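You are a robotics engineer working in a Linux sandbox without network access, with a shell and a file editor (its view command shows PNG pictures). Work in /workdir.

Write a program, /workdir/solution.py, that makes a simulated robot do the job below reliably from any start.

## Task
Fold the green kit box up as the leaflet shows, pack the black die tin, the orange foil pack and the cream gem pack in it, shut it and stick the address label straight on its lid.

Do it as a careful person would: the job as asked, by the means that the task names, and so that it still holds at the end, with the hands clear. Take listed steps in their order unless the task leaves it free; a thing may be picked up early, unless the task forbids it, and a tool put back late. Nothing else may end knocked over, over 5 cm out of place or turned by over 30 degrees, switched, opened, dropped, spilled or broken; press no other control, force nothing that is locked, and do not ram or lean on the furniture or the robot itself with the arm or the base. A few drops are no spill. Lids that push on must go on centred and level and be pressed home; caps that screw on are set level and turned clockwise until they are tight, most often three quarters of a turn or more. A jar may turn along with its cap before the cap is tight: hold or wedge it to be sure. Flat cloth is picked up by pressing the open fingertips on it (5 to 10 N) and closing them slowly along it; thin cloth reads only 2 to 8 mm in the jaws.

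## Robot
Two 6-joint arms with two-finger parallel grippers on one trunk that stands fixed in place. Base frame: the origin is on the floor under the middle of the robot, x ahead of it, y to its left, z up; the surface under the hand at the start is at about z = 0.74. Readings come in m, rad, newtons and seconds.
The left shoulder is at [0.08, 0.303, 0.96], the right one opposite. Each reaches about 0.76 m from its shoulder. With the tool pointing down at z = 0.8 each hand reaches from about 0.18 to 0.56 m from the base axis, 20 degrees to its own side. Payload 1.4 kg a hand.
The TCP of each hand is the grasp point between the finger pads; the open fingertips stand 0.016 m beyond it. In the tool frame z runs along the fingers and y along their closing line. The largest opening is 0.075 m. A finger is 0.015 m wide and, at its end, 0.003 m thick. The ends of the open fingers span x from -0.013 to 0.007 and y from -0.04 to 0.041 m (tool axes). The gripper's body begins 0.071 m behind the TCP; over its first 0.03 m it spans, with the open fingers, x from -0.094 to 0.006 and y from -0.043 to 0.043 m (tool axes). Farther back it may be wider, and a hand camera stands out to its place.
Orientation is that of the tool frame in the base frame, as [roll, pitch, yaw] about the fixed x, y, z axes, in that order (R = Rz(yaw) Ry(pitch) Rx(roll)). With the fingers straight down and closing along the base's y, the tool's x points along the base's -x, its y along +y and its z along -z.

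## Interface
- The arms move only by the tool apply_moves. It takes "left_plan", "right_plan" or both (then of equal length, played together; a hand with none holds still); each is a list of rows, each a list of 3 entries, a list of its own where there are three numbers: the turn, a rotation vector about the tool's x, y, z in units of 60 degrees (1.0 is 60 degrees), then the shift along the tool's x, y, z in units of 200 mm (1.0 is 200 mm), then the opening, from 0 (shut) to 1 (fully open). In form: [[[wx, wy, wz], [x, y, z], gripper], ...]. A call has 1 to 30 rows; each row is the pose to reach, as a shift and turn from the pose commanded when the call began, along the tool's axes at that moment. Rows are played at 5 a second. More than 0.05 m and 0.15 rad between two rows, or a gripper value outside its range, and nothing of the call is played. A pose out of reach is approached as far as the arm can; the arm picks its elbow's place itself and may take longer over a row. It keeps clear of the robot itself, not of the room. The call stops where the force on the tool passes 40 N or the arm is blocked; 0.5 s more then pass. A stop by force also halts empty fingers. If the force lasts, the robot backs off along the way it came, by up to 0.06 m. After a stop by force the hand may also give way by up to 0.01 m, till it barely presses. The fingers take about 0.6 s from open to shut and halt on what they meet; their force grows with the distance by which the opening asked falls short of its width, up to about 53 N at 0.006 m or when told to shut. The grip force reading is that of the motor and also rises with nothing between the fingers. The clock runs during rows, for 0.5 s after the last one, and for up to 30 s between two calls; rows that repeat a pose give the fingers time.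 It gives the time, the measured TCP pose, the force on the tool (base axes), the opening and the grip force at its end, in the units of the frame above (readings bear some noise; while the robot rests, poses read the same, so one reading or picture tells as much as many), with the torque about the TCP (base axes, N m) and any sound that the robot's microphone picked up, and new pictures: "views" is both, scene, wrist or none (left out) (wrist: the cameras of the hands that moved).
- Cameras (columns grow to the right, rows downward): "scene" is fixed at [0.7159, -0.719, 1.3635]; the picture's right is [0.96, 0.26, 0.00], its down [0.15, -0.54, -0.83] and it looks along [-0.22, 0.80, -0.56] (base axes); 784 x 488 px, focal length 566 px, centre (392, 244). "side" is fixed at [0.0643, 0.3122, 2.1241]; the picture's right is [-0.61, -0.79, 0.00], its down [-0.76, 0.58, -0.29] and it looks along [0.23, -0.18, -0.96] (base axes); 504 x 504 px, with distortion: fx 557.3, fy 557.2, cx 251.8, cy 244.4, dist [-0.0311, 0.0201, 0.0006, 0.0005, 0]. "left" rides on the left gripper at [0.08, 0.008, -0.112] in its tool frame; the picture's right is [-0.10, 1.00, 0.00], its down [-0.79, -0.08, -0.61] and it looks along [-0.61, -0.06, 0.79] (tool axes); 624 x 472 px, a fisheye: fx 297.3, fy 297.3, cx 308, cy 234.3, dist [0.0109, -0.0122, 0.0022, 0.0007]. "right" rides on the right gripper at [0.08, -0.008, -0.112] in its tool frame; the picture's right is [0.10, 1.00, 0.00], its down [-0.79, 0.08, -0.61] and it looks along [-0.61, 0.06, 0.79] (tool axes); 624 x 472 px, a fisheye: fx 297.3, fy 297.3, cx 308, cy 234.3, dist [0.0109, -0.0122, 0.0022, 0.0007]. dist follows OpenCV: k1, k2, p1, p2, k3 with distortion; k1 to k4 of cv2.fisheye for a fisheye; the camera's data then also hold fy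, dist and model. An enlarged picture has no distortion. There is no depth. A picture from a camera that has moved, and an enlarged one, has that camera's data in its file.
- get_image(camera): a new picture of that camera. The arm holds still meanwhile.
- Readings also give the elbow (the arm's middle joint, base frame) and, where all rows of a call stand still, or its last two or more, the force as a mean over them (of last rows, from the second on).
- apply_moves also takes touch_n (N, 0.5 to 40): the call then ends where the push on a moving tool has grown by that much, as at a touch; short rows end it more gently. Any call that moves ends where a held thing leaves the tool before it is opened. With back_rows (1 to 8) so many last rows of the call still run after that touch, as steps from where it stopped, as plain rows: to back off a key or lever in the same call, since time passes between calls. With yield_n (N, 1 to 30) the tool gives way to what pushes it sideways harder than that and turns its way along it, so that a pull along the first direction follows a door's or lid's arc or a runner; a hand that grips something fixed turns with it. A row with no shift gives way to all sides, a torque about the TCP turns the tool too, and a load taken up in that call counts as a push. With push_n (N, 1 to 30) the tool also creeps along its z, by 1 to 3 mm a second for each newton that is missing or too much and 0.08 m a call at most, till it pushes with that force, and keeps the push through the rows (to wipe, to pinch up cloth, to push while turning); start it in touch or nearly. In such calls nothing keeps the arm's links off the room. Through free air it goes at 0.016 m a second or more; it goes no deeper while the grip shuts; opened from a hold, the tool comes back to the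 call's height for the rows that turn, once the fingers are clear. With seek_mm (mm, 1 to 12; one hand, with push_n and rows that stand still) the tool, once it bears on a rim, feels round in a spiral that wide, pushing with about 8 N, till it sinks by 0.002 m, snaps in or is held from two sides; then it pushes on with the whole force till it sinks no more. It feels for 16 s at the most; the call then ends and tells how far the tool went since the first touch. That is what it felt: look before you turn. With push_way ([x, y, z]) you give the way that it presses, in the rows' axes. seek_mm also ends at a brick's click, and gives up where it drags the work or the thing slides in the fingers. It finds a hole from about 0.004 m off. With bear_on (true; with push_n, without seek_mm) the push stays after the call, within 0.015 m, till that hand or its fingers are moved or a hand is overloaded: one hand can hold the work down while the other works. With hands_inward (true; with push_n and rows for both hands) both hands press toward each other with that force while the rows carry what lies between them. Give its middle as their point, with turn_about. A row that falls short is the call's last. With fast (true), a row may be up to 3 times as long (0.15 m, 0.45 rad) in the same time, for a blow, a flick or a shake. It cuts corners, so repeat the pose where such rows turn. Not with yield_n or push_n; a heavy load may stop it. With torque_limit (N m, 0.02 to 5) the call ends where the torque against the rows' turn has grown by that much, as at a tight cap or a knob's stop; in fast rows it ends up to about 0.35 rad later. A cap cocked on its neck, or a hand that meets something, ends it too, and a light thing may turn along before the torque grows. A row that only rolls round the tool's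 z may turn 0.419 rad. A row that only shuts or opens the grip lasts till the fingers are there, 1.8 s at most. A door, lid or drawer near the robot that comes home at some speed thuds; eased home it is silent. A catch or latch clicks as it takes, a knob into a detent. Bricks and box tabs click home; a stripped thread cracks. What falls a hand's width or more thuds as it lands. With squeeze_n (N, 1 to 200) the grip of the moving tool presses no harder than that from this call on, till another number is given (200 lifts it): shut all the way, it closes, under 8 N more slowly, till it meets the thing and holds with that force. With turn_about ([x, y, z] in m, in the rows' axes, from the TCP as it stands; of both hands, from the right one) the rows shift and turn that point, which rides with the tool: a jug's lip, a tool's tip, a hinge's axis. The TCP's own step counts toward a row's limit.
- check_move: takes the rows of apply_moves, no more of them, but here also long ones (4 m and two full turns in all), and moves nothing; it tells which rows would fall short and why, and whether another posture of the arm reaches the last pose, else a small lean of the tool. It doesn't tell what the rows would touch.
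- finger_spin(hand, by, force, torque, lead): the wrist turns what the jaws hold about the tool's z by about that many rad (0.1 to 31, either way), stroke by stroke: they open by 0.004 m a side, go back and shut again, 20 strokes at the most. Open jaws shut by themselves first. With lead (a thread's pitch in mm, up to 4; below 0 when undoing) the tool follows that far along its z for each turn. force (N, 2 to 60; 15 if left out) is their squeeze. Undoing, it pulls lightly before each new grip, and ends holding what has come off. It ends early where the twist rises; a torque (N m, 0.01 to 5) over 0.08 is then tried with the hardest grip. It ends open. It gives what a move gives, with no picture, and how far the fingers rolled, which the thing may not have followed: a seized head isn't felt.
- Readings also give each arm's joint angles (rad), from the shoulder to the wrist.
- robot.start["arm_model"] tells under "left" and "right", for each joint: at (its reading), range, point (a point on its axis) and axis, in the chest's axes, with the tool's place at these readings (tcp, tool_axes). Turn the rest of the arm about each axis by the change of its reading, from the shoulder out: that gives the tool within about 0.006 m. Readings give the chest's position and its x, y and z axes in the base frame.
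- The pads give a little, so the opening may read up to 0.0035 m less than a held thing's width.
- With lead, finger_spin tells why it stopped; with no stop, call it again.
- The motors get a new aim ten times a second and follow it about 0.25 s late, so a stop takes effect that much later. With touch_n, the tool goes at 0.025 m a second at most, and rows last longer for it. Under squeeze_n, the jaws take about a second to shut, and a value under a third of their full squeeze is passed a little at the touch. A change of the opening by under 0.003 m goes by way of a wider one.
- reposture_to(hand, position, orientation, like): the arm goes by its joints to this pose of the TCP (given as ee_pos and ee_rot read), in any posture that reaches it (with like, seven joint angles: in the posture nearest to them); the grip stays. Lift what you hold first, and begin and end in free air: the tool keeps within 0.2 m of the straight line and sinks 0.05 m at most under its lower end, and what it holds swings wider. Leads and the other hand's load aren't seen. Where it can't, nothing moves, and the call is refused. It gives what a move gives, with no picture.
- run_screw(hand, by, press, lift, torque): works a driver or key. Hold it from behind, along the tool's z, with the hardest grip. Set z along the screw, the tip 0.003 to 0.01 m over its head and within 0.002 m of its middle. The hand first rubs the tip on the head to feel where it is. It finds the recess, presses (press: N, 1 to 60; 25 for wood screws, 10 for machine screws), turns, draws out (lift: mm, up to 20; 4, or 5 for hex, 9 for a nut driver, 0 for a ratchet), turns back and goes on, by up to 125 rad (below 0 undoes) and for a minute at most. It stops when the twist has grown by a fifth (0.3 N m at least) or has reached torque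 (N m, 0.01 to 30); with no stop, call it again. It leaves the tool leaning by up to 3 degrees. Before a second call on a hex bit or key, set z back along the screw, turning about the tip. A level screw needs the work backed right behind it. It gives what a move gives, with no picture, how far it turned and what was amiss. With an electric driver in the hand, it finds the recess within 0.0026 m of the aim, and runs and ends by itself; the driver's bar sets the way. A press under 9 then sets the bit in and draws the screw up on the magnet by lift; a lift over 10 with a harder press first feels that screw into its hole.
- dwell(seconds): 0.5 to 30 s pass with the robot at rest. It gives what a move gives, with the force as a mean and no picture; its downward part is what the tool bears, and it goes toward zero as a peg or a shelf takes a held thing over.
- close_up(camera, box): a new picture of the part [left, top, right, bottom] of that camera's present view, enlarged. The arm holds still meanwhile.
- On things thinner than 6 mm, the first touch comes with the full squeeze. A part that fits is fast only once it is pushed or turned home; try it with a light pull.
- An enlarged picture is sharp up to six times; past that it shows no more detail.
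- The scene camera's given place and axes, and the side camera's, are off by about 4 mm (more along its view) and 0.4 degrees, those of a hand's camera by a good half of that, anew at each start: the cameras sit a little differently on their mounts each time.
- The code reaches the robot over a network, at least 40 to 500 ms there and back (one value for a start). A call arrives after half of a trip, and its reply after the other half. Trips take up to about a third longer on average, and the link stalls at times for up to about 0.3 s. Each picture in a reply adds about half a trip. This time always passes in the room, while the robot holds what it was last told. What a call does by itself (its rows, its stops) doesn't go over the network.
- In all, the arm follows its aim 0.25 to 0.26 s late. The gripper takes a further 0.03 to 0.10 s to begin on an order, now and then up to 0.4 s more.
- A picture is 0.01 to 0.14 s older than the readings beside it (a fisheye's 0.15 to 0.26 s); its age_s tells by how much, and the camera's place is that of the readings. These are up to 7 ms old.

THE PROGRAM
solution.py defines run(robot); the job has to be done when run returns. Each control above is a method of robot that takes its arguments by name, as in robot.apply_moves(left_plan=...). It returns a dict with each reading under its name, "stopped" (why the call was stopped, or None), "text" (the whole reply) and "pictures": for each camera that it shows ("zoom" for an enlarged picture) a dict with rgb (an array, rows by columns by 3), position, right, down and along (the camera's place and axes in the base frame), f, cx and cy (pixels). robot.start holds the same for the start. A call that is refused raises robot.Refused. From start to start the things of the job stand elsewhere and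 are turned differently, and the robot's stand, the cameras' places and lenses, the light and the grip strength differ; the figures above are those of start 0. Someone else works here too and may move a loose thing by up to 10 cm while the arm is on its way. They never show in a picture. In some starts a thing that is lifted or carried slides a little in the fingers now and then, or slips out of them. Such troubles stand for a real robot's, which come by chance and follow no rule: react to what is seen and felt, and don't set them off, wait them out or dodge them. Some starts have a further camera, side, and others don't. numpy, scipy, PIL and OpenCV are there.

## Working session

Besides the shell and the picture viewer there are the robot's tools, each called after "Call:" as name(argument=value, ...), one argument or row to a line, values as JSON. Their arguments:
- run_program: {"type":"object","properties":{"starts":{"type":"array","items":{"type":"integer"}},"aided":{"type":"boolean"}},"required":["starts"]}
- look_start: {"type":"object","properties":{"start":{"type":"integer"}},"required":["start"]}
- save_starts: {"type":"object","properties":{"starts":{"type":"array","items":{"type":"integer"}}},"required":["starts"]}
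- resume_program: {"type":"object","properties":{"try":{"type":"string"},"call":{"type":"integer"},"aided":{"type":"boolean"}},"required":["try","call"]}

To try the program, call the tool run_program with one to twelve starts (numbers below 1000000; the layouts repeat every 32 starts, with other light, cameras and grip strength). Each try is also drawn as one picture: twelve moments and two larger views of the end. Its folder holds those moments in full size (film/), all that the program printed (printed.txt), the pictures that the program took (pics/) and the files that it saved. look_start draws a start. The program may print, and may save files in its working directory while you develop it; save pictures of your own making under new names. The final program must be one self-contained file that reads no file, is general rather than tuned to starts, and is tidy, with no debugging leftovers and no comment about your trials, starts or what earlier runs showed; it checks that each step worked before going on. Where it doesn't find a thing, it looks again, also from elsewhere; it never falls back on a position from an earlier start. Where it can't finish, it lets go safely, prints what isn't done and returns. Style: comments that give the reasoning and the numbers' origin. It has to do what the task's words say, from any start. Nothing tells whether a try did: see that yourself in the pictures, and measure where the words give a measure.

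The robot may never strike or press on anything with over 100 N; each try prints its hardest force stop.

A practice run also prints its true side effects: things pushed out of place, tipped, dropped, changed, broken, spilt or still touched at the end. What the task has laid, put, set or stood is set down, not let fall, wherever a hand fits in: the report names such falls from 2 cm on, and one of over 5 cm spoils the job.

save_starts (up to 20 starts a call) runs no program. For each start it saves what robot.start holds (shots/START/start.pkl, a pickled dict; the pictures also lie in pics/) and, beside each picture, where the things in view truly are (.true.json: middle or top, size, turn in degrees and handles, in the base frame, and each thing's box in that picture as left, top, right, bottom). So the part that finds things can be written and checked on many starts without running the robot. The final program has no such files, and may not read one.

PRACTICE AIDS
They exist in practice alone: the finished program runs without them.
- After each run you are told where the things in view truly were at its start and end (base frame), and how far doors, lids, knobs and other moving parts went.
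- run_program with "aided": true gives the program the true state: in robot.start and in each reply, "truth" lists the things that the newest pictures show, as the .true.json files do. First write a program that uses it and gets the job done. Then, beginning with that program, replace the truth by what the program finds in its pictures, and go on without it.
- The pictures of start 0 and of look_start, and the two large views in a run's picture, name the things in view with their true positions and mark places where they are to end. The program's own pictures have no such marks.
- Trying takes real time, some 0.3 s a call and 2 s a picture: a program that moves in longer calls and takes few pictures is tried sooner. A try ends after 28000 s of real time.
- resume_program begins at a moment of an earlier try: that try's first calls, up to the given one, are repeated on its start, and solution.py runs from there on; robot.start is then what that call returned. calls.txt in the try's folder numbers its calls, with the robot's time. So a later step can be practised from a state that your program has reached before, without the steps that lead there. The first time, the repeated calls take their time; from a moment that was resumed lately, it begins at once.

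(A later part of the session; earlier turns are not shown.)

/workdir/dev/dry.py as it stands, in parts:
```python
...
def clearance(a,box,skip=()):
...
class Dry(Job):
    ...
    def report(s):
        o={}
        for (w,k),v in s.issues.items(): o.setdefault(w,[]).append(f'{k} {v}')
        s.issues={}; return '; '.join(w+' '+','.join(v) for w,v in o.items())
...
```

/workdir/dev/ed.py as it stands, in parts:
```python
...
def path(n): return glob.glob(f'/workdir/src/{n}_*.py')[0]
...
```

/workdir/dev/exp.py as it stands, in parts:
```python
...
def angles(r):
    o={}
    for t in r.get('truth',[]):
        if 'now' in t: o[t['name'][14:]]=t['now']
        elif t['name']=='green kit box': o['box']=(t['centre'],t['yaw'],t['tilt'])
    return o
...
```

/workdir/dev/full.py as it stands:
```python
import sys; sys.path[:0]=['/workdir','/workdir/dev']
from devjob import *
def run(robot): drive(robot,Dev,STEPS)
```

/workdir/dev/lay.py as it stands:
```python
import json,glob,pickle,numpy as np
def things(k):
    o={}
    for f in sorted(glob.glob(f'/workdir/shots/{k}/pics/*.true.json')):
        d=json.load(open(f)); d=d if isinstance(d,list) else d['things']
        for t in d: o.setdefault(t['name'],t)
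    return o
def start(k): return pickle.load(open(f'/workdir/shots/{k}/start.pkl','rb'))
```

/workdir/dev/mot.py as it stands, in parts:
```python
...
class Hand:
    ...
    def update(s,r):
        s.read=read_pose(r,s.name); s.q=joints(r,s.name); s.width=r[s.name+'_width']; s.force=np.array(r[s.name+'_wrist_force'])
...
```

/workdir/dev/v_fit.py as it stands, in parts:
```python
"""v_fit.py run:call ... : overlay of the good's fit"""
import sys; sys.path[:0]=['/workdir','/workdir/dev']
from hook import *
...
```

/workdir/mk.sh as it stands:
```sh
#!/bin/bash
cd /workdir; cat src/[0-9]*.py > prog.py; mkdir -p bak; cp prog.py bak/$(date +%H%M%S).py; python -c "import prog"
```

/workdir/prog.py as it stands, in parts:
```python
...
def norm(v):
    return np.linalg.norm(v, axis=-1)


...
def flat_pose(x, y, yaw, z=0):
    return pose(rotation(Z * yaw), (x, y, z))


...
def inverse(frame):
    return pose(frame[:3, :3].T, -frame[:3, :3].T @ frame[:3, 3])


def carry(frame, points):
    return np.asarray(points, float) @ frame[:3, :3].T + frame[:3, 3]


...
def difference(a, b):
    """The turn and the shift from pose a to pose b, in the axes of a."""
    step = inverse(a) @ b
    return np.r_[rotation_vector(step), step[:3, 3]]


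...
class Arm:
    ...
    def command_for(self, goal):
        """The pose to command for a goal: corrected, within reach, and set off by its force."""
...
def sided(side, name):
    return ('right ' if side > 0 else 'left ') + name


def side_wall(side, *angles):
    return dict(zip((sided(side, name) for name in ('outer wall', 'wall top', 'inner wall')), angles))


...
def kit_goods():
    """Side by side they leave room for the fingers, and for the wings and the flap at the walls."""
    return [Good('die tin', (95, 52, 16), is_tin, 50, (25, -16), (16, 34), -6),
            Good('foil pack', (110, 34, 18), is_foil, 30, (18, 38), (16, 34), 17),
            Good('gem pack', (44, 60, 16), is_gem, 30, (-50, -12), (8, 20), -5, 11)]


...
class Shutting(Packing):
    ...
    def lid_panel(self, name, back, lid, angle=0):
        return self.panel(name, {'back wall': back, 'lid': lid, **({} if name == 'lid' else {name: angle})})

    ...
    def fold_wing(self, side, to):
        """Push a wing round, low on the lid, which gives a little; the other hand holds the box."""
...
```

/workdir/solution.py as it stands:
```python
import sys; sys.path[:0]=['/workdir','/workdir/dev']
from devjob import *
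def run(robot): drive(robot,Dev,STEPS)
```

```bash
cd /workdir; sed -n 76,93p src/5_fold.py; sed -n 116,400p src/5_fold.py; cat src/8_label.py
```

```text
                           force=force - along * inward)

        if start > 50:  # it already stands
            first = start - 20
            self.go({arm: self.travel(arm, at(first, reach))})
        else:
            first, z = 0, 2 if wedge else 1
            self.go({arm: self.travel(arm, at(0, length + 8, 15))})
            self.go({arm: [at(0, length + 6, z), at(0, length - 8, z, inward=wedge)]}, step=6)
        self.go({arm: [at(angle, np.interp(angle, (10, 55), (length - 9, reach)),
                          inward=np.interp(angle, (25, 50), (wedge, 0)))
                       for angle in np.linspace(first, to - firm, 12)[1:]]})
        if firm:
            self.go({arm: [at(to, reach, extra=firm)]}, step=4)
        self.rig.wait(dwell)  # a crease that is held bent for some seconds keeps more
        self.go({arm: [at(angle, reach, push=0) for angle in np.linspace(to - 15, 65, 4)]
                 + [at(65, reach, 55, push=0)]})

                self.rest({ear: 12})

            self.until(lambda: self.angles[wall] > 11, lift_wall, f'the {wall} is not lifted')
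            self.until(lambda: self.angles[ear] > 8, lift_ear, f'the {ear} is not lifted')

    def raise_front_wall(self):
        arm, hinge = self.left, np.array([-40, -61.5, 0])

        def lift():
            begun = self.angles['front wall'] > 3  # this long crease is stiff, so it takes two goes
            self.prise(arm, hinge, NEAR, 69.4, -X, 36 if begun else 24, 10, 14, 21)
            self.rest({'front wall': 12 if begun else 5})

        def fold(to):
            self.until(lambda: self.angles['front wall'] > 10, lift, 'the front wall is not lifted', 5)
            self.hold_down(self.right, 55, 30)
            # From 134 degrees on its ears meet the table and bend back, which takes 10 N more.
            self.fold_over(arm, hinge, NEAR, 69.4, 190, -X, self.angles['front wall'], to,
                           ((-15, -5), (-20, -15), (-25, -15)), wedge=4, firm=10, dwell=6)
            self.park(self.right)
            self.park(self.left, y=55)  # from its usual place a hand sees this wall edge-on
            self.look({'front wall': 87, 'left front ear': -20, 'right front ear': -20})

        # If it leaned out further, its ears would stand too high for the side walls to roll over.
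        self.fold_till('front wall', 84, fold, 159)

    def turn_in_ears(self):
        """An ear under 84 degrees hangs over its side wall and keeps that from coming up."""
        for turn_in, name, sides, to in ((self.turn_front_ear, 'front ear', (-1, 1), 156),
                                         (self.turn_back_ear, 'back ear', (1, -1), 162)):
            for side in sides:
                self.fold_till(sided(side, name), 84, lambda angle: turn_in(side, angle), to)

    def turn_front_ear(self, side, to):
        """The wall is soft from its folding, so the other hand holds it upright."""
        arm, holder = self.arm(side), self.arm(-side)
        upright = min(self.angles['front wall'], 89)
        slope, wall = upright - 90, self.panel('front wall', {'front wall': upright})
        start = self.angles[sided(side, 'front ear')]

        def at(angle, push=1, clear=0):
            along, ahead = side * X * cos(angle) + Z * sin(angle), Z * cos(angle) - side * X * sin(angle)
            behind = clear + np.interp(angle, (0, 60, 90, 160), (20, 14, 5, 8))
            return self.at(carry(wall, (side * 95, -103.5, 1.5) + along * 43 - ahead * behind),
                           (side * np.interp(angle, (0, 90), (10, 22)), slope),
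                           force=wall[:3, :3] @ ahead * push * resistance(angle - start, 63, 43))

        self.pinch(holder, self.at(carry(wall, (-side * 62, -103.5, 1.5)), (-side * 30, slope), -side * X))
        self.go({arm: self.travel(arm, at(start, 0, 8))})
        self.go({arm: [at(angle) for angle in np.linspace(start, to, 14)]})
        self.go({arm: [at(angle, 0) for angle in np.linspace(to - 15, 70, 4)] + [at(70, 0, 110)]})
        self.release(holder)
        self.rest({sided(side, 'front ear'): 87})

    def turn_back_ear(self, side, to):
        """Done before the back wall goes up: the standing ears are then its handles."""
        ear = sided(side, 'back ear')
        self.hold_down(self.arm(-side), -side * 42, 28)
        self.fold_over(self.arm(side), side * X * 95 + Y * 90, side * X, 57.4, 63, NEAR, self.angles[ear], to,
                       [(side * lean, 0) for lean in (42, 35, 25)], dwell=3)
        self.rest({ear: 87})

    def on_ear(self, arm, angle, lag, ear=90, ahead=0, down=0):
        """A hold on a back ear, with the hand leaning by lag less than the wall has risen."""
        along, up = (94, 28) if arm is self.right else (101, 27)
        wall = self.panel('back wall', {'back wall': angle})
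        spot = carry(wall, (arm.side * (95 + up * cos(ear)), along, 1.5 + up * sin(ear)))
        return self.at(spot, (0, lag - angle), force=unit(np.cross(X, spot - Y * 61.5)) * ahead - Z * down)

    def take_ear(self, arm, most, height):
        """Pinch a back ear, with as much lag as is in reach; gives that lag."""
        angle, ear = self.angles['back wall'], self.angles[sided(arm.side, 'back ear')]
        for lag in np.arange(min(most, angle + 14), angle - 26, -2):
            goal = self.on_ear(arm, angle, lag, (ear + 90) / 2)
            if arm.reaches(goal, goal.backed(35)):
                break
        self.pinch(arm, goal, 38, height)
        return lag

    def turn_back_wall(self, arm, lag, start, to):
        """The pads alone would slip round, so a push along the arc does part of the turning."""
        self.go({arm: [self.on_ear(arm, angle, lag, 90, np.interp(angle, (55, 85), (3.5, 2)),
                                   np.interp(angle, (20, 45), (1, 7)))
                       for angle in np.linspace(start, to, 8)]})

    def raise_back_wall(self):
        """Turn the wall by its ears, with the hand turning as the wall does.

        A hand's camera meets the front wall at 44 degrees of lean, or at 57 once the back wall is
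        upright, so the hands take turns. One always holds the blank, or the lid would tip it over.
        The left one keeps its hold, since the ears do not let this crease be folded over.
        """
        left, right = self.rig.arms
        self.hold_down(left, -30, -20)
        lag = self.take_ear(right, 6, 110)
        half = min(45, lag + 43)
        self.turn_back_wall(right, lag, self.angles['back wall'], half)
        self.park(left)
        self.look({'back wall': half - 2, 'left back ear': 82})
        for attempt in range(5):
            lag = None
            with suppress(Blocked):
                lag = self.take_ear(left, 43, 140)
            if attempt == 0:
                self.release(right, back=60)
                self.hold_down(right, 142, -15, -20)
            with suppress(Blocked):
                if lag is not None and self.stand_back_wall(lag):
                    self.go({right: [self.over(right.goal, 30), self.at((220, -30, 110), (10, -20))]})
                    return
            # Let go, the wall keeps about half of its angle, and a new hold turns it further.
            self.release(left, back=60)
            self.park(left)
            self.look({'back wall': 0.55 * self.angles['back wall'], 'left back ear': 85})
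        raise Unfinished('the back wall does not come upright')

    def stand_back_wall(self, lag):
        """Over 91 degrees the wall would stand in the inner walls' way; tells if it is just under."""
        start, to = self.angles['back wall'], min(88, lag + 56)
        for _ in range(3):
            self.turn_back_wall(self.left, lag, start, to)
            self.angles['left back ear'] = 90
            self.look({'back wall': min(to, 88)})
            if 85 < self.angles['back wall'] < 90.5:
                return True
            start, to = to, min(to + 88 - self.angles['back wall'], lag + 58, 98)
            if self.angles['back wall'] + to - start < 85:
                break
        return False

    def hold_front(self, arm, down=10, x=45, up=46, lean=44):
        """Pinch the front wall, set it upright and press the box on the table."""
        def at(angle, force=0):
            spot = carry(self.panel('front wall', {'front wall': angle}), (arm.side * x, -61.5 - up, 1.5))
            return self.at(spot, (arm.side * lean, angle - 90), arm.side * X, force=-Z * force)

        self.pinch(arm, at(self.angles['front wall']))
        self.go({arm: [at(90, down / 2), at(90, down)]})
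        self.look({'front wall': 90})

    def on_inner_wall(self, side, angles, far, lean, force, outside=None, pitch=24, y=None):
        """The inner fingertip pushes the inner wall; the outer one, if at all, stands at that x."""
        wall = self.panel(sided(side, 'inner wall'), side_wall(side, *angles))
        spot = carry(wall, (side * (174.1 + far), GRIP_Y[side] if y is None else y, -1.2))
        width = min(JAWS, (outside - side * spot[0]) / cos(lean)) if outside else 0
        return self.at(spot, (side * lean, -pitch), NEAR, width, fingertip(NEAR, -side * X, width, 6), wall[:3, 2] * force)

    def lift_wall(self, side, lean=32):
        """Stand a side wall up: the shut fingers' back carries its prised edge, then goes behind it."""
        arm, bent = self.arm(side), self.angles[sided(side, 'inner wall')]

        def edge(angles, depth, lean, inward=0, force=0, shift=0, pitch=10):
            wall = self.panel(sided(side, 'inner wall'), side_wall(side, *angles))
            spot = carry(wall, (side * 241.2, GRIP_Y[side], 0)) + shift
            contact = (0, fingertip(NEAR, -side * X, 0)[1] * (2.5 + depth / 7), TIP[2] - depth)
            return self.at(spot, (side * lean, -pitch), NEAR, 0, contact, wall[:3, 2] * force - side * X * inward)

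        outer, top = (self.angles[sided(side, name)] for name in ('outer wall', 'wall top'))
        start, press = (outer, top, bent), np.interp(lean, (12, 32), (4.5, 3))
        depth = min(20, (67 * sin(outer + top + bent) + 76 * sin(outer) - 3) / cos(lean))
        self.go({arm: self.travel(arm, edge(start, depth, lean, shift=side * X * 9 + Z * 8))})
        self.go({arm: [edge(start, depth, lean, shift=side * X * 7), edge(start, depth, lean, press)]}, step=6)
        self.go({arm: [edge((max(outer, a), 3, bent + more), max(depth, deep), lean + (32 - lean) * part, press * hard, 1.5,
                            pitch=10 + 8 * part)
                       for a, more, deep, part, hard in ((5, 3, 0, 0, 1), (13, 5, 15, 0.2, 0.9),
                                                         (24, 5, 20, 0.6, 0.6), (36, 5, 24, 1, 0.3))]
                 + [self.on_inner_wall(side, (a, 3, bent + 5), far, lean, 2)
                    for a, far, lean in ((52, 46, 32), (65, 42, 32), (78, 42, 30), (90, 42, 30))]})
        self.look(side_wall(side, 88, 4, bent + 4))

    def roll_wall(self, side):
        """Roll the inner wall over the ears, till the double wall lies between the open jaws."""
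        self.go({self.arm(side): [
            self.on_inner_wall(side, (90, top, inner), far, lean, force, outside, pitch, y)
            for top, inner, far, lean, force, outside, pitch, y in (
                (8, 32, 43, 30, 2, 108, 27, -8), (10, 50, 44, 30, 3.5, 108, 30, -2),
                (12, 63, 45, 30, 3.5, 107, 33, 4), (14, 76, 48, 25, 3.5, 103, 36, 10),
                (14, 91, 50, 18, 3.5, 101, 36, 12), (14, 106, 52, 10, 3.5, 100.5, 36, 12),
                (14, 121, 54, 3, 3.5, 100.5, 36, 12), (14, 136, 54, 0, 3.5, 100.5, 36, 12))]}, step=10)

    def squeeze_wall(self, side):
        """Shut the jaws low on the double wall and press its tabs home; tells if they clicked.

        Pitched by 36 degrees, the hand bears on the wall's top with its palm. With the jaws over
        10.7 mm apart the tabs stand beside their slots; under 9.4 mm the pads' friction holds all.
        """
        def at(z, width):
            return self.at((side * (99.5 - max(width, 10) / 2), -36, 72 + z), (0, -36), NEAR, width, PALM)

        arm, clicks = self.arm(side), self.rig.clicks
        self.go({arm: [at(11, 26), at(9, 16), at(9, 8), at(9, 8), at(9, 8)]}, squeeze_n=200)
        for width in (10, 9.5, 10.4, 9, 10):
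            self.go({arm: [at(7, 16)]}, rest=1)
            self.go({arm: [at(7, width)]}, rest=2)
            self.press(arm, at(1, width), 27, 1)
            self.go({arm: [arm.goal.but(width=15)]}, rest=2)
            if self.rig.clicks >= clicks + 2:
                self.press(arm, at(0, 15), 27, 1)  # the tabs click a mm or two before they are home
                break
        self.release(arm, 26, 100)
        return self.rig.clicks > clicks

    def lock_wall(self, side, lean=32):
        """Roll a side wall over its ears and click it home, while the other hand keeps its hold."""
        arm, outer = self.arm(side), sided(side, 'outer wall')
        for _ in range(4):
            with suppress(Blocked):
                self.lift_wall(side, lean)
                if self.angles[outer] > 70:
                    self.roll_wall(side)
                    if self.squeeze_wall(side):
                        break
            self.release(arm, max(arm.width, 26), 60)
            self.park(arm)
            self.look(side_wall(side, 0.5 * self.angles[outer], 0, 20))
        else:
            raise Unfinished(f'the tabs of the {outer} do not click home')
        self.park(arm)
        self.angles.update({sided(side, name): 90 for name in ('front ear', 'back ear')},
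                           **side_wall(side, 90, 85, 95))

    def lock_right(self):
        self.recentre()
        self.raise_back_wall()
        # Leaning by 32 degrees the hand needs 100 mm beside the blank, by 12 degrees half that.
        gap = self.feeder_gap(carry(self.box.place, [(245, y, 0) for y in (-20, 20, 60)])).min()
        self.lock_wall(1, np.interp(gap, (50, 75, 100), (12, 20, 32)))
        self.release(self.left, back=60)
        self.rest({'front wall': 88, 'back wall': 85})

    def lock_left(self):
        self.hold_front(self.right)
        self.lock_wall(-1)
        # The tray needs less room than the blank, so it can go to the middle.
        self.target[1] = np.clip(self.target[1], -30, 15)
        self.slide_box()

    def slide_box(self):
        """Draw the tray to where it is worked, by the front wall that the right hand holds."""
        self.look()
        here = self.box.place
        there = flat_pose(*self.target[:2], -90)
        hold = self.right.goal.but(tool=self.right.tool, force=(0, 0, 0))
        self.go({self.right: [hold, hold.but(tool=there @ inverse(here) @ hold.tool)]}, step=15)
        self.box.place = self.right.tool @ inverse(hold.tool) @ here
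        self.box.place = flat_pose(*self.box.place[:2, 3], yaw_of(self.box.place))
        self.release(self.right)
        self.rest()


LID_MIDDLE = flat_pose(0, 7, 90, 70.5)  # the label's place on the shut lid, in the box's frame
LAYING = 30  # the slope of the label's held end while the rest is laid down


class Labelling(Shutting):
    """Peeling the label off its feeder and laying it on the lid, with the right hand."""

    def stick_label(self):
        for _ in range(4):
            held = None
            with suppress(Blocked):
                held = self.label_in_hand(self.peel_label())
            if held is not None:
                self.lay_label(held)
                return
            self.release(self.right, 44)
            self.rest()
        raise Unfinished('the label does not stay in the fingers')

    def spot_label(self, near):
        """Search round a spot at the feeder's height, with the right hand's camera."""
        label, view = self.label, self.rig.view('right')
        label.place = flat_pose(*near[:2], -90, FEEDER[2])
        label.angles.update(middle=0, free=0)
        score = label.search([view], 150, range(-88, 90, 4), 3)
        share, count, _ = label.fit([view], LYING * 6, reaches=(10, 6, 4, 3, 2))
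        if score > 0.35 and share > 0.7 and count > 25:
            self.feeder = label.place
            return True
        return False

    def find_label(self):
        for spot in (self.feeder[:2, 3], (430, -300), (430, -450), (340, -370)):
            self.go({self.right: self.travel(self.right, self.overlook(self.right, spot, 165), 150)})
            if self.spot_label(spot):
                return
        raise Unfinished('the label is nowhere to be seen')

    @staticmethod
    def holding(frame, held, slope, y, z, width=0):
        """The goal at which the label's held third, on the lower pad, has its crease at this place."""
        third = frame @ pose(rotation(-X * slope), (0, y, z)) @ pose(place=(0, 15, width / 2))
        return Goal(third @ inverse(held), width)

    def plan_peel(self):
        """Choose a hold that is in reach at the feeder and at the lid: the label's pose in the tool.

        Where the feeder allows only the camera's other side, the box has to be turned to suit.
        """
        for _ in range(5):
            lid = self.box.place @ LID_MIDDLE
            for camera, slope, swing in ((-X, 50, 0), (-X, 50, 15), (-X, 50, 30), (-X, 50, -15), (-X, 58, 15),
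                                         (-X, 58, 30), (X, 50, 0), (X, 50, -15), (X, 58, 0), (X, 58, -15)):
                held = inverse(aim(np.eye(4), (0, -33, 0), (swing, -90), camera).tool)
                if self.right.reaches(
                        *(self.holding(self.feeder, held, slope, *spot) for spot in ((-50, 15, 44), (-26, -32, 44), (7, 80))),
                        *(self.holding(lid, held, LAYING, *spot) for spot in ((-5, 55), (-15, 0), (-45, 5))), spare=6):
                    return held, slope
            self.turn_box(-15)
        raise Unfinished('the label is out of reach')

    def turn_box(self, turn):
        """Push the front wall's left end: the box then turns about a point right of its middle."""
        def at(angle, clear=0, force=0):
            frame = self.box.place @ twist(np.r_[Z * angle, 0, 0, 0], X * 45)
            return aim(frame, (-80, -66 - clear, 45), (-15, -12), -X, force=Y * force)

        self.park(self.right)
        self.go({self.left: self.travel(self.left, at(0, 14))})
        self.go({self.left: [at(0)] + [at(angle, 0, 2) for angle in np.linspace(0, turn, 4)] + [at(turn, 20)]}, step=8)
        self.box.place = self.box.place @ twist(np.r_[Z * turn, 0, 0, 0], X * 45)
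        self.rest()

    def peel_label(self):
        """Straddle the end that overhangs the feeder, bend it up, shut on it and lift it off."""
        def at(y, z, width=0):
            return self.holding(self.feeder, held, slope, y, z, width)

        def bent(angle, width):  # pushed along itself the label would jam, so follow its edge's arc
            return at(30 * (cos(slope) - cos(angle)) - 15, 30 * (sin(angle) - sin(slope)), width)

        def peeled(length, more=0):
            return at(length - 15 - length * cos(slope), length * sin(slope) + more)

        arm = self.right
        for _ in range(4):  # it may be moved while the hand is on its way
            (held, slope), before = self.plan_peel(), self.feeder
            self.go({arm: self.travel(arm, at(-50, 15, 44), 150)}, squeeze_n=200)
            if not self.spot_label(before[:3, 3]):
                self.find_label()
            elif norm(difference(before, self.feeder)) < 12:
                break
        below = bent(0, 44).shifted(-Z * 9)
        self.go({arm: [below.backed(25), below]}, step=10)
        self.go({arm: [bent(slope * part, width) for part, width in (
            (0, 44), (0.25, 36), (0.5, 26), (0.75, 16), (1, 8), (1, 0))]}, step=5, rest=2)
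        self.go({arm: [peeled(30), peeled(60), peeled(60, 35)]}, step=6)
        return held

    def label_in_hand(self, held):
        """Bring the label over the lid and see how it hangs in the jaws; None if it is not there."""
        arm, label = self.right, self.label
        self.go({arm: self.travel(arm, self.holding(self.box.place @ LID_MIDDLE, held, LAYING, -5, 65), 160)})
        for place in ((-125, 5, 150), (-90, -10, 170)):
            self.go({self.left: [self.at(place, (-15, 0))]}, rest=2)
            views = [self.rig.view('left'), self.rig.view('scene')]
            label.place = arm.tool @ held
            label.angles.update(middle=-7, free=-3)
            share, count, _ = label.fit(views, np.array([2, 1, 5, 6, 6, 1.5]), {'middle': 5, 'free': 3},
                                        (20, 12, 8, 5, 3, 2))
            if share > 0.6 and count > 25:
                return inverse(arm.tool) @ label.place
        return None

    def lay_label(self, held):
        """Touch down its free end, lay it, and hold it with the other hand while the jaws slide out."""
        arm, helper, lid = self.right, self.left, self.box.place @ LID_MIDDLE
        end = carry(self.label.folded(self.label.angles)['free'], (0, 45, 0))
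        _, y, z = (0, 45, 0) - rotation(-X * LAYING) @ (end + Y * 15)

        def at(y, z, width=0):
            return self.holding(lid, held, LAYING, y, z, width)

        self.go({arm: [at(y, z + 12)]}, rest=2)
        self.go({arm: [at(y, z - 1), at(-15, 1)]}, step=5)
        self.press_label(0, 8)
        self.go({arm: [at(-15, 1, 12)]}, rest=2)
        self.go({arm: [at(-45, 5, 12)]}, step=6)
        self.go({arm: [at(-60, 60, 12), self.aside(arm)]})
        for _ in range(2):
            for x, y in ((0, -32), (-16, -28), (16, -28), (16, 30), (-16, 30)):
                self.press_label(x, y)
            self.rest()
            if self.label_lies_flat():
                return
        raise Unfinished('the label does not lie flat and straight on the lid')

    def press_label(self, x, y):
        arm = self.left
        goal = self.at(carry(LID_MIDDLE, (x, y, 0)), (-20, 0))
        self.go({arm: self.travel(arm, goal.shifted(Z * 20), 92)})
        self.go({arm: [goal.shifted(Z * 3), goal.but(force=-Z * 9)]}, step=6, rest=2)

    def label_lies_flat(self):
        label, lid = self.label, self.box.place @ LID_MIDDLE
        label.place = lid
        label.angles.update(middle=0, free=0)
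        share, _, _ = label.fit(self.views(), np.array([4, 1, 5, 6, 6, 1]), {'middle': 4, 'free': 4})
        off = difference(lid, label.place)
        return share > 0.6 and norm(off[:3]) < 6 and norm(off[3:]) < 15
```

```bash
cd /workdir; grep -n "slide\b" src/6_pack.py | head; grep -n "wait(6)" src/7_shut.py; sed -n 60,140p dev/dry.py
```

```text
12:    slide to the left of its spot, so that it pushes a neighbour aside and does not land on it.
15:    def __init__(self, name, size, has_colour, squeeze, spot, pitches, lean, slide=0):
17:        self.spot, self.pitches, self.lean, self.slide = spot, pitches, lean, slide
169:        def there(z, part=1, along=x - good.slide):
41:        self.rig.wait(6)
        except Blocked as e:
            s.note('BLOCKED '+str(e)[4:9],0)
            for a,p in paths.items(): a.goal=p[-1].but(width=p[-1].width or 0); a.reading=a.command=a.goal.tool
        for a in paths: a.width=max(a.width,2.3)
    def play(s,rows,options):
        s.rig.clicks+=2
        for leg,goals,commands in rows:
            for a,g in goals.items():
                a.goal,a.command,a.width=g,commands[a],g.width; a.reading=a.command_for(g.but(force=(0,0,0)))
                lean=norm(difference(g.tool,a.reading)[:3])
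                if lean>2.5: s.note('lean '+a.name[0],round(lean),max)
                H=hand(a); P=np.vstack(list(H.values())[:4]); P=P[(P[:,2]>70)&(P[:,2]<190)&(abs(P[:,1])<260)]
                if len(P) and P[:,0].min()<165: s.note('shelf '+a.name[0],round(P[:,0].min()))
                if s.feeder is not None:
                    q=carry(inverse(s.feeder),np.vstack(list(H.values()))); d=norm(np.maximum(0,np.c_[abs(q[:,:2])-FEEDER[:2]/2,q[:,2]-75])).min()
                    if d<8: s.note('feeder',round(d))
                if s.skip is not None:
                    for (k,n),v in clearance(a,s.box,s.skip).items():
                        if v<4: s.note(f'{a.name[0]} {k}/{short(n)}',round(v))
            g=gap(s.left,s.right)
            if g<12: s.note('gap',round(g))
        return None,None
    def look(s,moved=None): s.angles.update(moved or {})
    def report(s):
        o={}
        for (w,k),v in s.issues.items(): o.setdefault(w,[]).append(f'{k} {v}')
        s.issues={}; return '; '.join(w+' '+','.join(v) for w,v in o.items())
if __name__=='__main__':
    steps=sys.argv[1].split(',')
    for xy in sys.argv[2:]:
        j=Dry(*map(float,xy.split(',')))
        for st in steps: getattr(j,st)()
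        print(xy,'=>',j.report())
```

```bash
cd /workdir; cat > /tmp/d.py <<'EOF'
import sys; sys.path[:0]=['/workdir','/workdir/dev']
from dry import *
def tray(j):
    j.angles.update({'front wall':90,'back wall':88}); 
    for s in(1,-1): j.angles.update(side_wall(s,90,85,95)); j.angles.update({sided(s,'front ear'):90,sided(s,'back ear'):90})
for flap in(54,64):
    j=Dry(380,0); tray(j); j.angles['flap']=flap; j.skip=['wing','front','ear']
    for s in(-1,1): j.fold_wing(s,154)
    print(flap,j.report())
for pitch in(8,20):
    j=Dry(380,0); tray(j); j.skip=['floor']; g=kit_goods()[2]; j.in_hand=lambda g,h:h; j.miss=lambda a:np.zeros(3)
    P=flat_pose(400,450,-90,9); G=aim(P,(-1,0,3),(-pitch,0),-X,0,(6,0,16)); j.left.goal=G; j.left.reading=j.left.command=G.tool
    rows=j.rig.rows
    def play(rows,o,p=j.play):
        rows=[(l,{a:(x.but(width=60) if x.width<60 else x) for a,x in gs.items()},c) for l,gs,c in rows]; return p(rows,o)
    j.rig.play=play
    j.lay(g,inverse(G.tool)@P); print(pitch,j.report())
EOF
python3 /tmp/d.py
```

```text
54 
64 fold_wing:17 l finger/flap 0,r finger/flap 0
8 lay:15 l arm/flap 0,l arm/lid 0; lay:16 l arm/lid 0,l arm/flap 0; lay:20 l finger/front 3,l arm/lid 0,l arm/flap 0; lay:21 l arm/lid 4,l arm/flap 0
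20 lay:15 l arm/flap 0; lay:16 l arm/lid 0,l arm/flap 0,l finger/front 3; lay:20 l finger/front 1,l arm/lid 0,l arm/flap 0; lay:21 l arm/flap 0
```

```bash
cd /workdir; cat > /tmp/d.py <<'EOF'
import sys; sys.path[:0]=['/workdir','/workdir/dev']
from dry import *
def tray(j):
    j.angles.update({'front wall':90,'back wall':88}); 
    for s in(1,-1): j.angles.update(side_wall(s,90,85,95)); j.angles.update({sided(s,'front ear'):90,sided(s,'back ear'):90})
for (y,le,out) in((192.5,45,55),(186,45,55),(192.5,52,55),(192.5,38,55),(186,50,55),(192.5,45,62),(186,45,62)):
  for flap in(54,60,66):
    j=Dry(380,0); tray(j); j.angles['flap']=flap; o=[]
    for side in(1,):
      arm=j.arm(side); name=sided(side,'wing'); back=88
      for angle in(120,140,154,164):
        stages = (0, 15, 60, 90, 120, 170); b=np.interp(angle, stages, (back, 90, 90, 88, 84, 84)); l=np.interp(angle, stages, (0, 4, 3, 0, -2, -4))
        wing=j.lid_panel(name,b,l,angle); j.angles.update({'back wall':b,'lid':l})
        g=j.at(carry(wing,(side*(86.8+48),y,-3)),(side*out,-np.interp(angle,(20,90),(10,le))),side*X); arm.reading=arm.command_for(g); arm.width=0
        c=clearance(arm,j.box,['wing']); o.append('%.0f/%.0f/%.0f'%(min(c.get((k,'flap'),15) for k in('finger','body','cam','arm')),min([15]+[v for (k,n),v in c.items() if n not in('flap',) and k!='tip']),norm(difference(g.tool,arm.reading)[:3])))
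    print(y,le,out,flap,o)
EOF
python3 /tmp/d.py
```

```text
192.5 45 55 54 ['15/15/0', '15/15/0', '15/15/0', '15/15/0']
192.5 45 55 60 ['15/15/0', '15/15/0', '15/15/0', '15/15/0']
192.5 45 55 66 ['15/15/0', '15/15/0', '15/15/0', '14/15/0']
186 45 55 54 ['15/15/0', '15/15/0', '15/15/0', '15/15/0']
186 45 55 60 ['15/15/0', '15/15/0', '15/15/0', '15/15/0']
186 45 55 66 ['15/15/0', '15/15/0', '15/15/0', '15/15/0']
192.5 52 55 54 ['15/15/0', '15/15/0', '15/15/0', '15/15/0']
192.5 52 55 60 ['15/15/0', '15/15/0', '15/15/0', '15/15/0']
192.5 52 55 66 ['15/15/0', '15/15/0', '15/15/0', '15/15/0']
192.5 38 55 54 ['15/15/0', '15/15/0', '15/15/0', '12/15/0']
192.5 38 55 60 ['15/15/0', '15/15/0', '15/15/0', '10/15/0']
192.5 38 55 66 ['15/15/0', '15/15/0', '10/15/0', '4/15/0']
186 50 55 54 ['15/15/0', '15/15/0', '15/15/0', '15/15/0']
186 50 55 60 ['15/15/0', '15/15/0', '15/15/0', '15/15/0']
186 50 55 66 ['15/15/0', '15/15/0', '15/15/0', '15/15/0']
192.5 45 62 54 ['15/15/0', '15/15/0', '15/15/0', '15/15/0']
192.5 45 62 60 ['15/15/0', '15/15/0', '15/15/0', '15/15/0']
192.5 45 62 66 ['15/15/0', '15/15/0', '15/15/0', '15/15/0']
186 45 62 54 ['15/15/0', '15/15/0', '15/15/0', '15/15/0']
186 45 62 60 ['15/15/0', '15/15/0', '15/15/0', '15/15/0']
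186 45 62 66 ['15/15/0', '15/15/0', '15/15/0', '15/15/0']
```

```bash
cd /workdir; cat > /tmp/d.py <<'EOF'
import sys; sys.path[:0]=['/workdir','/workdir/dev']
from dry import *
def tray(j):
    j.angles.update({'front wall':90,'back wall':88}); 
    for s in(1,-1): j.angles.update(side_wall(s,90,85,95)); j.angles.update({sided(s,'front ear'):90,sided(s,'back ear'):90})
for (y,le,out) in((192.5,45,55),(186,45,55),(188,48,55)):
  for flap,give in((54,0),(66,0),(66,1)):
    j=Dry(380,0); tray(j); j.angles['flap']=flap; o=[]
    for side in(1,):
      arm=j.arm(side); name=sided(side,'wing'); back=88
      for angle in(0,30,60,75,90,105,120,140,154,164):
        stages = (0, 15, 60, 90, 120, 170); b=np.interp(angle, stages, (back, 90, 90, 88, 84, 84)); l=np.interp(angle, stages, (0, 4, 3, 0, -2, -4))
        wing=j.lid_panel(name,b,l,angle)
        if give: j.angles.update({'back wall':b,'lid':l})
        g=j.at(carry(wing,(side*(86.8+48),y,-3)),(side*out,-np.interp(angle,(20,90),(10,le))),side*X); arm.reading=arm.command_for(g); arm.width=0
        c=clearance(arm,j.box,['wing']); o.append('%.0f/%.0f/%.0f'%(min(c.get((k,'flap'),15) for k in('finger','body','cam','arm')),min([15]+[v for (k,n),v in c.items() if n not in('flap',) and k!='tip']),norm(difference(g.tool,arm.reading)[:3])))
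    print(y,le,out,flap,give,' '.join(o))
EOF
python3 /tmp/d.py
```

```text
192.5 45 55 54 0 15/15/0 58/15/0 15/15/0 15/15/0 15/15/0 15/15/0 15/15/0 15/15/0 10/15/0 5/7/0
192.5 45 55 66 0 15/15/0 15/15/0 15/15/0 15/15/0 15/15/0 15/15/0 15/15/0 9/15/0 0/15/0 0/7/0
192.5 45 55 66 1 15/15/0 15/15/0 48/15/0 15/15/0 15/15/0 15/15/0 15/15/0 15/15/0 15/15/0 14/15/0
186 45 55 54 0 15/15/0 56/15/0 15/15/0 15/15/0 15/15/0 15/15/0 15/15/0 15/15/0 12/15/0 5/8/0
186 45 55 66 0 15/15/0 15/15/0 15/15/0 15/15/0 15/15/0 15/15/0 15/15/0 12/15/0 3/15/0 0/8/0
186 45 55 66 1 15/15/0 15/15/0 47/15/0 15/15/0 15/15/0 15/15/0 15/15/0 15/15/0 15/15/0 15/15/0
188 48 55 54 0 15/15/0 56/15/0 15/15/0 15/15/0 15/15/0 15/15/0 15/15/0 15/15/0 14/15/0 7/9/0
188 48 55 66 0 15/15/0 15/15/0 15/15/0 15/15/0 15/15/0 15/15/0 15/15/0 15/15/0 6/15/0 1/9/0
188 48 55 66 1 15/15/0 15/15/0 49/15/0 15/15/0 15/15/0 15/15/0 15/15/0 15/15/0 15/15/0 15/15/0
```

```bash
cd /workdir; ./mk.sh; cp dev/full.py solution.py
```

```text
(no output)
```

Call:
run_program(
  starts=[5,33,12,16,32,3,36,8,13,18,34,38],
  aided=true,
)

```text
start 5: the program ran to its end; ended at 955 s after 485 calls; force stops 1, the hardest at 42 N; side effects: kit label is still touched; kit box flap is still touched; kit box right dust is still touched; picture: runs/099_start5/film.png
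truly, at the start (base frame, m): green kit box middle [0.387, 0.028, 0.741], turned -84.0 degrees; black die tin middle [0.506, 0.355, 0.757], turned -84.0 degrees; green kit box inside top [0.391, 0.028, 0.743], turned -84.0 degrees; orange foil pack middle [0.411, 0.351, 0.758], turned -87.0 degrees; cream gem pack middle [0.321, 0.347, 0.757], turned -91.0 degrees; address label middle [0.447, -0.397, 0.815], turned -86.0 degrees; label feeder middle [0.485, -0.394, 0.777], turned -86.0 degrees; green kit box left inner wall middle [0.365, 0.235, 0.741], turned to 0.0 degrees (shut 90.0, open 0.0); green kit box left wall top middle [0.369, 0.198, 0.741], turned to 0.0 degrees (shut 90.0, open 0.0); green kit box left outer wall middle [0.373, 0.16, 0.741], turned to 0.0 degrees (shut 90.0, open 0.0); green kit box left front ear middle [0.28, 0.14, 0.741], turned to -0.0 degrees (shut 90.0, open 0.0); kit goods board middle [0.411, 0.351, 0.744], turned -87.0 degrees; green kit box left back ear middle [0.469, 0.16, 0.741], turned to 0.0 degrees (shut 90.0, open 0.0); green kit box right inner wall middle [0.409, -0.179, 0.741], turned to 0.0 degrees (shut 90.0, open 0.0); green kit box front wall middle [0.292, 0.018, 0.741], turned to 0.0 degrees (shut 90.0, open 0.0); green kit box right wall top middle [0.405, -0.142, 0.741], turned to 0.0 degrees (shut 90.0, open 0.0)
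truly, at the end (base frame, m): green kit box middle [0.532, -0.111, 0.742], turned -94.0 degrees; black die tin middle [0.53, -0.119, 0.751], turned 86.0 degrees; green kit box inside top [0.536, -0.111, 0.743], turned -94.0 degrees; orange foil pack middle [0.574, -0.132, 0.752], turned 86.0 degrees; cream gem pack middle [0.551, -0.045, 0.751], turned 176.0 degrees; address label middle [0.507, -0.102, 0.789], turned -19.0 degrees; green kit box front wall middle [0.47, -0.106, 0.776], turned to 88.7 degrees (shut 90.0, open 0.0); green kit box left wall top middle [0.54, -0.016, 0.81], turned to 93.8 degrees (shut 90.0, open 0.0); green kit box right wall top middle [0.525, -0.206, 0.811], turned to 88.1 degrees (shut 90.0, open 0.0); green kit box right front ear middle [0.491, -0.203, 0.775], turned to 89.5 degrees (shut 90.0, open 0.0); green kit box left lid wing middle [0.57, -0.019, 0.864], turned to 72.5 degrees (shut 90.0, open 0.0); green kit box right inner wall middle [0.526, -0.202, 0.777], turned to 91.3 degrees (shut 90.0, open 0.0); green kit box left front ear middle [0.505, -0.014, 0.775], turned to 89.5 degrees (shut 90.0, open 0.0); green kit box right outer wall middle [0.525, -0.209, 0.776], turned to 89.6 degrees (shut 90.0, open 0.0); green kit box right lid wing middle [0.56, -0.186, 0.865], turned to 123.0 degrees (shut 90.0, open 0.0); green kit box left outer wall middle [0.54, -0.013, 0.776], turned to 89.6 degrees (shut 90.0, open 0.0)
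truly, parts that move: green kit box left inner wall turns from 90 (shut) to 0 (open) degrees: 0 at the start, 0 to 137 on the way, 87.5 at the end; green kit box left wall top turns from 90 (shut) to 0 (open) degrees: 0 at the start, -1.2 to 93.8 on the way, 93.8 at the end; green kit box left outer wall turns from 90 (shut) to 0 (open) degrees: 0 at the start, -0.1 to 90.4 on the way, 89.6 at the end; green kit box left front ear turns from 90 (shut) to 0 (open) degrees: -0 at the start, -41.5 to 164 on the way, 89.5 at the end; green kit box left back ear turns from 90 (shut) to 0 (open) degrees: 0 at the start, 0 to 156.2 on the way, 89.5 at the end; green kit box right inner wall turns from 90 (shut) to 0 (open) degrees: 0 at the start, 0 to 139.7 on the way, 91.3 at the end; green kit box front wall turns from 90 (shut) to 0 (open) degrees: 0 at the start, 0 to 150.4 on the way, 88.7 at the end; green kit box right wall top turns from 90 (shut) to 0 (open) degrees: 0 at the start, -0.9 to 89.7 on the way, 88.1 at the end

start 33: the program ran to its end; ended at 953 s after 607 calls; force stops 0; side effects: none; picture: runs/099_start33/film.png
truly, at the start (base frame, m): green kit box middle [0.524, 0.028, 0.741], turned 134.0 degrees; black die tin middle [0.514, 0.44, 0.757], turned -100.0 degrees; green kit box inside top [0.521, 0.025, 0.743], turned 134.0 degrees; orange foil pack middle [0.422, 0.463, 0.758], turned -104.0 degrees; cream gem pack middle [0.335, 0.485, 0.757], turned -108.0 degrees; address label middle [0.41, -0.299, 0.815], turned -96.0 degrees; label feeder middle [0.448, -0.304, 0.777], turned -96.0 degrees; green kit box tuck flap middle [0.321, -0.166, 0.741], turned to -0.0 degrees (shut 90.0, open 0.0); kit goods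 board middle [0.422, 0.463, 0.744], turned -104.0 degrees; green kit box left lid wing middle [0.464, -0.185, 0.741], turned to 0.0 degrees (shut 90.0, open 0.0); green kit box lid middle [0.386, -0.104, 0.741], turned to 0.0 degrees (shut 90.0, open 0.0); green kit box left back ear middle [0.54, -0.126, 0.741], turned to 0.0 degrees (shut 90.0, open 0.0); green kit box right lid wing middle [0.308, -0.022, 0.741], turned to 0.0 degrees (shut 90.0, open 0.0); green kit box back wall middle [0.454, -0.038, 0.741], turned to -0.0 degrees (shut 90.0, open 0.0); green kit box right inner wall middle [0.38, 0.178, 0.741], turned to 0.0 degrees (shut 90.0, open 0.0)
truly, at the end (base frame, m): green kit box middle [0.398, -0.061, 0.741], turned -114.0 degrees; black die tin middle [0.39, -0.078, 0.751], turned 66.0 degrees; green kit box inside top [0.401, -0.062, 0.743], turned -114.0 degrees; orange foil pack middle [0.43, -0.095, 0.752], turned 66.0 degrees; cream gem pack middle [0.422, -0.005, 0.751], turned 145.0 degrees; address label middle [0.41, -0.299, 0.815], turned -96.0 degrees; green kit box right lid wing middle [0.403, -0.159, 0.872], turned to 89.9 degrees (shut 90.0, open 0.0); green kit box right wall top middle [0.359, -0.148, 0.811], turned to 88.1 degrees (shut 90.0, open 0.0); green kit box right outer wall middle [0.357, -0.151, 0.776], turned to 89.6 degrees (shut 90.0, open 0.0); green kit box right inner wall middle [0.36, -0.144, 0.777], turned to 91.3 degrees (shut 90.0, open 0.0); green kit box right front ear middle [0.325, -0.132, 0.777], turned to 89.5 degrees (shut 90.0, open 0.0); green kit box right back ear middle [0.393, -0.163, 0.777], turned to 89.5 degrees (shut 90.0, open 0.0); green kit box left wall top middle [0.436, 0.026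, 0.811], turned to 88.5 degrees (shut 90.0, open 0.0); green kit box left front ear middle [0.402, 0.041, 0.777], turned to 89.5 degrees (shut 90.0, open 0.0); green kit box left outer wall middle [0.438, 0.029, 0.776], turned to 89.6 degrees (shut 90.0, open 0.0); green kit box left lid wing middle [0.477, 0.004, 0.872], turned to 79.4 degrees (shut 90.0, open 0.0)
truly, parts that move: green kit box tuck flap turns from 90 (shut) to 0 (open) degrees: -0 at the start, -0.5 to 112.8 on the way, 56.2 at the end; green kit box left lid wing turns from 90 (shut) to 0 (open) degrees: 0 at the start, 0 to 153.2 on the way, 79.4 at the end; green kit box lid turns from 90 (shut) to 0 (open) degrees: 0 at the start, -6.6 to 21.8 on the way, 3.5 at the end; green kit box left back ear turns from 90 (shut) to 0 (open) degrees: 0 at the start, 0 to 152.3 on the way, 89.5 at the end; green kit box right lid wing turns from 90 (shut) to 0 (open) degrees: 0 at the start, 0 to 159.3 on the way, 89.9 at the end; green kit box back wall turns from 90 (shut) to 0 (open) degrees: -0 at the start, -0.1 to 85.9 on the way, 84.1 at the end; green kit box right inner wall turns from 90 (shut) to 0 (open) degrees: 0 at the start, 0 to 139.6 on the way, 91.3 at the end; green kit box right wall top turns from 90 (shut) to 0 (open) degrees: 0 at the start, -1.3 to 90.2 on the way, 88.1 at the end

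start 12: the program ran to its end; ended at 950 s after 530 calls; force stops 0; side effects: none; picture: runs/099_start12/film.png
truly, at the start (base frame, m): green kit box middle [0.442, 0.122, 0.741], turned -112.0 degrees; black die tin middle [0.517, 0.478, 0.757], turned -61.0 degrees; green kit box inside top [0.446, 0.12, 0.743], turned -112.0 degrees; orange foil pack middle [0.431, 0.437, 0.758], turned -65.0 degrees; cream gem pack middle [0.349, 0.399, 0.757], turned -68.0 degrees; address label middle [0.452, -0.346, 0.815], turned -87.0 degrees; label feeder middle [0.49, -0.345, 0.777], turned -87.0 degrees; kit goods board middle [0.431, 0.437, 0.744], turned -65.0 degrees; green kit box right inner wall middle [0.363, -0.071, 0.741], turned to 0.0 degrees (shut 90.0, open 0.0); green kit box right wall top middle [0.377, -0.036, 0.741], turned to 0.0 degrees (shut 90.0, open 0.0); green kit box left front ear middle [0.401, 0.271, 0.741], turned to -0.0 degrees (shut 90.0, open 0.0); green kit box right outer wall middle [0.391, -0.001, 0.741], turned to 0.0 degrees (shut 90.0, open 0.0); green kit box right back ear middle [0.483, -0.028, 0.741], turned to 0.0 degrees (shut 90.0, open 0.0)
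truly, at the end (base frame, m): green kit box middle [0.401, 0.016, 0.741], turned -87.0 degrees; black die tin middle [0.4, -0.001, 0.751], turned 93.0 degrees; green kit box inside top [0.405, 0.016, 0.743], turned -87.0 degrees; orange foil pack middle [0.445, 0.002, 0.752], turned 93.0 degrees; cream gem pack middle [0.396, 0.077, 0.751], turned 176.0 degrees; address label middle [0.452, -0.346, 0.815], turned -87.0 degrees; green kit box right wall top middle [0.406, -0.079, 0.811], turned to 85.1 degrees (shut 90.0, open 0.0); green kit box left wall top middle [0.397, 0.111, 0.81], turned to 91.6 degrees (shut 90.0, open 0.0); green kit box right outer wall middle [0.406, -0.082, 0.776], turned to 89.6 degrees (shut 90.0, open 0.0); green kit box right front ear middle [0.372, -0.081, 0.774], turned to 89.6 degrees (shut 90.0, open 0.0); green kit box left outer wall middle [0.396, 0.114, 0.776], turned to 89.6 degrees (shut 90.0, open 0.0); green kit box left front ear middle [0.363, 0.109, 0.774], turned to 89.6 degrees (shut 90.0, open 0.0); green kit box right inner wall middle [0.406, -0.075, 0.777], turned to 94.2 degrees (shut 90.0, open 0.0); green kit box right lid wing middle [0.413, -0.069, 0.782], turned to 93.4 degrees (shut 90.0, open 0.0); green kit box left inner wall middle [0.397, 0.107, 0.776], turned to 87.8 degrees (shut 90.0, open 0.0); green kit box left lid wing middle [0.405, 0.104, 0.782], turned to 89.1 degrees (shut 90.0, open 0.0)
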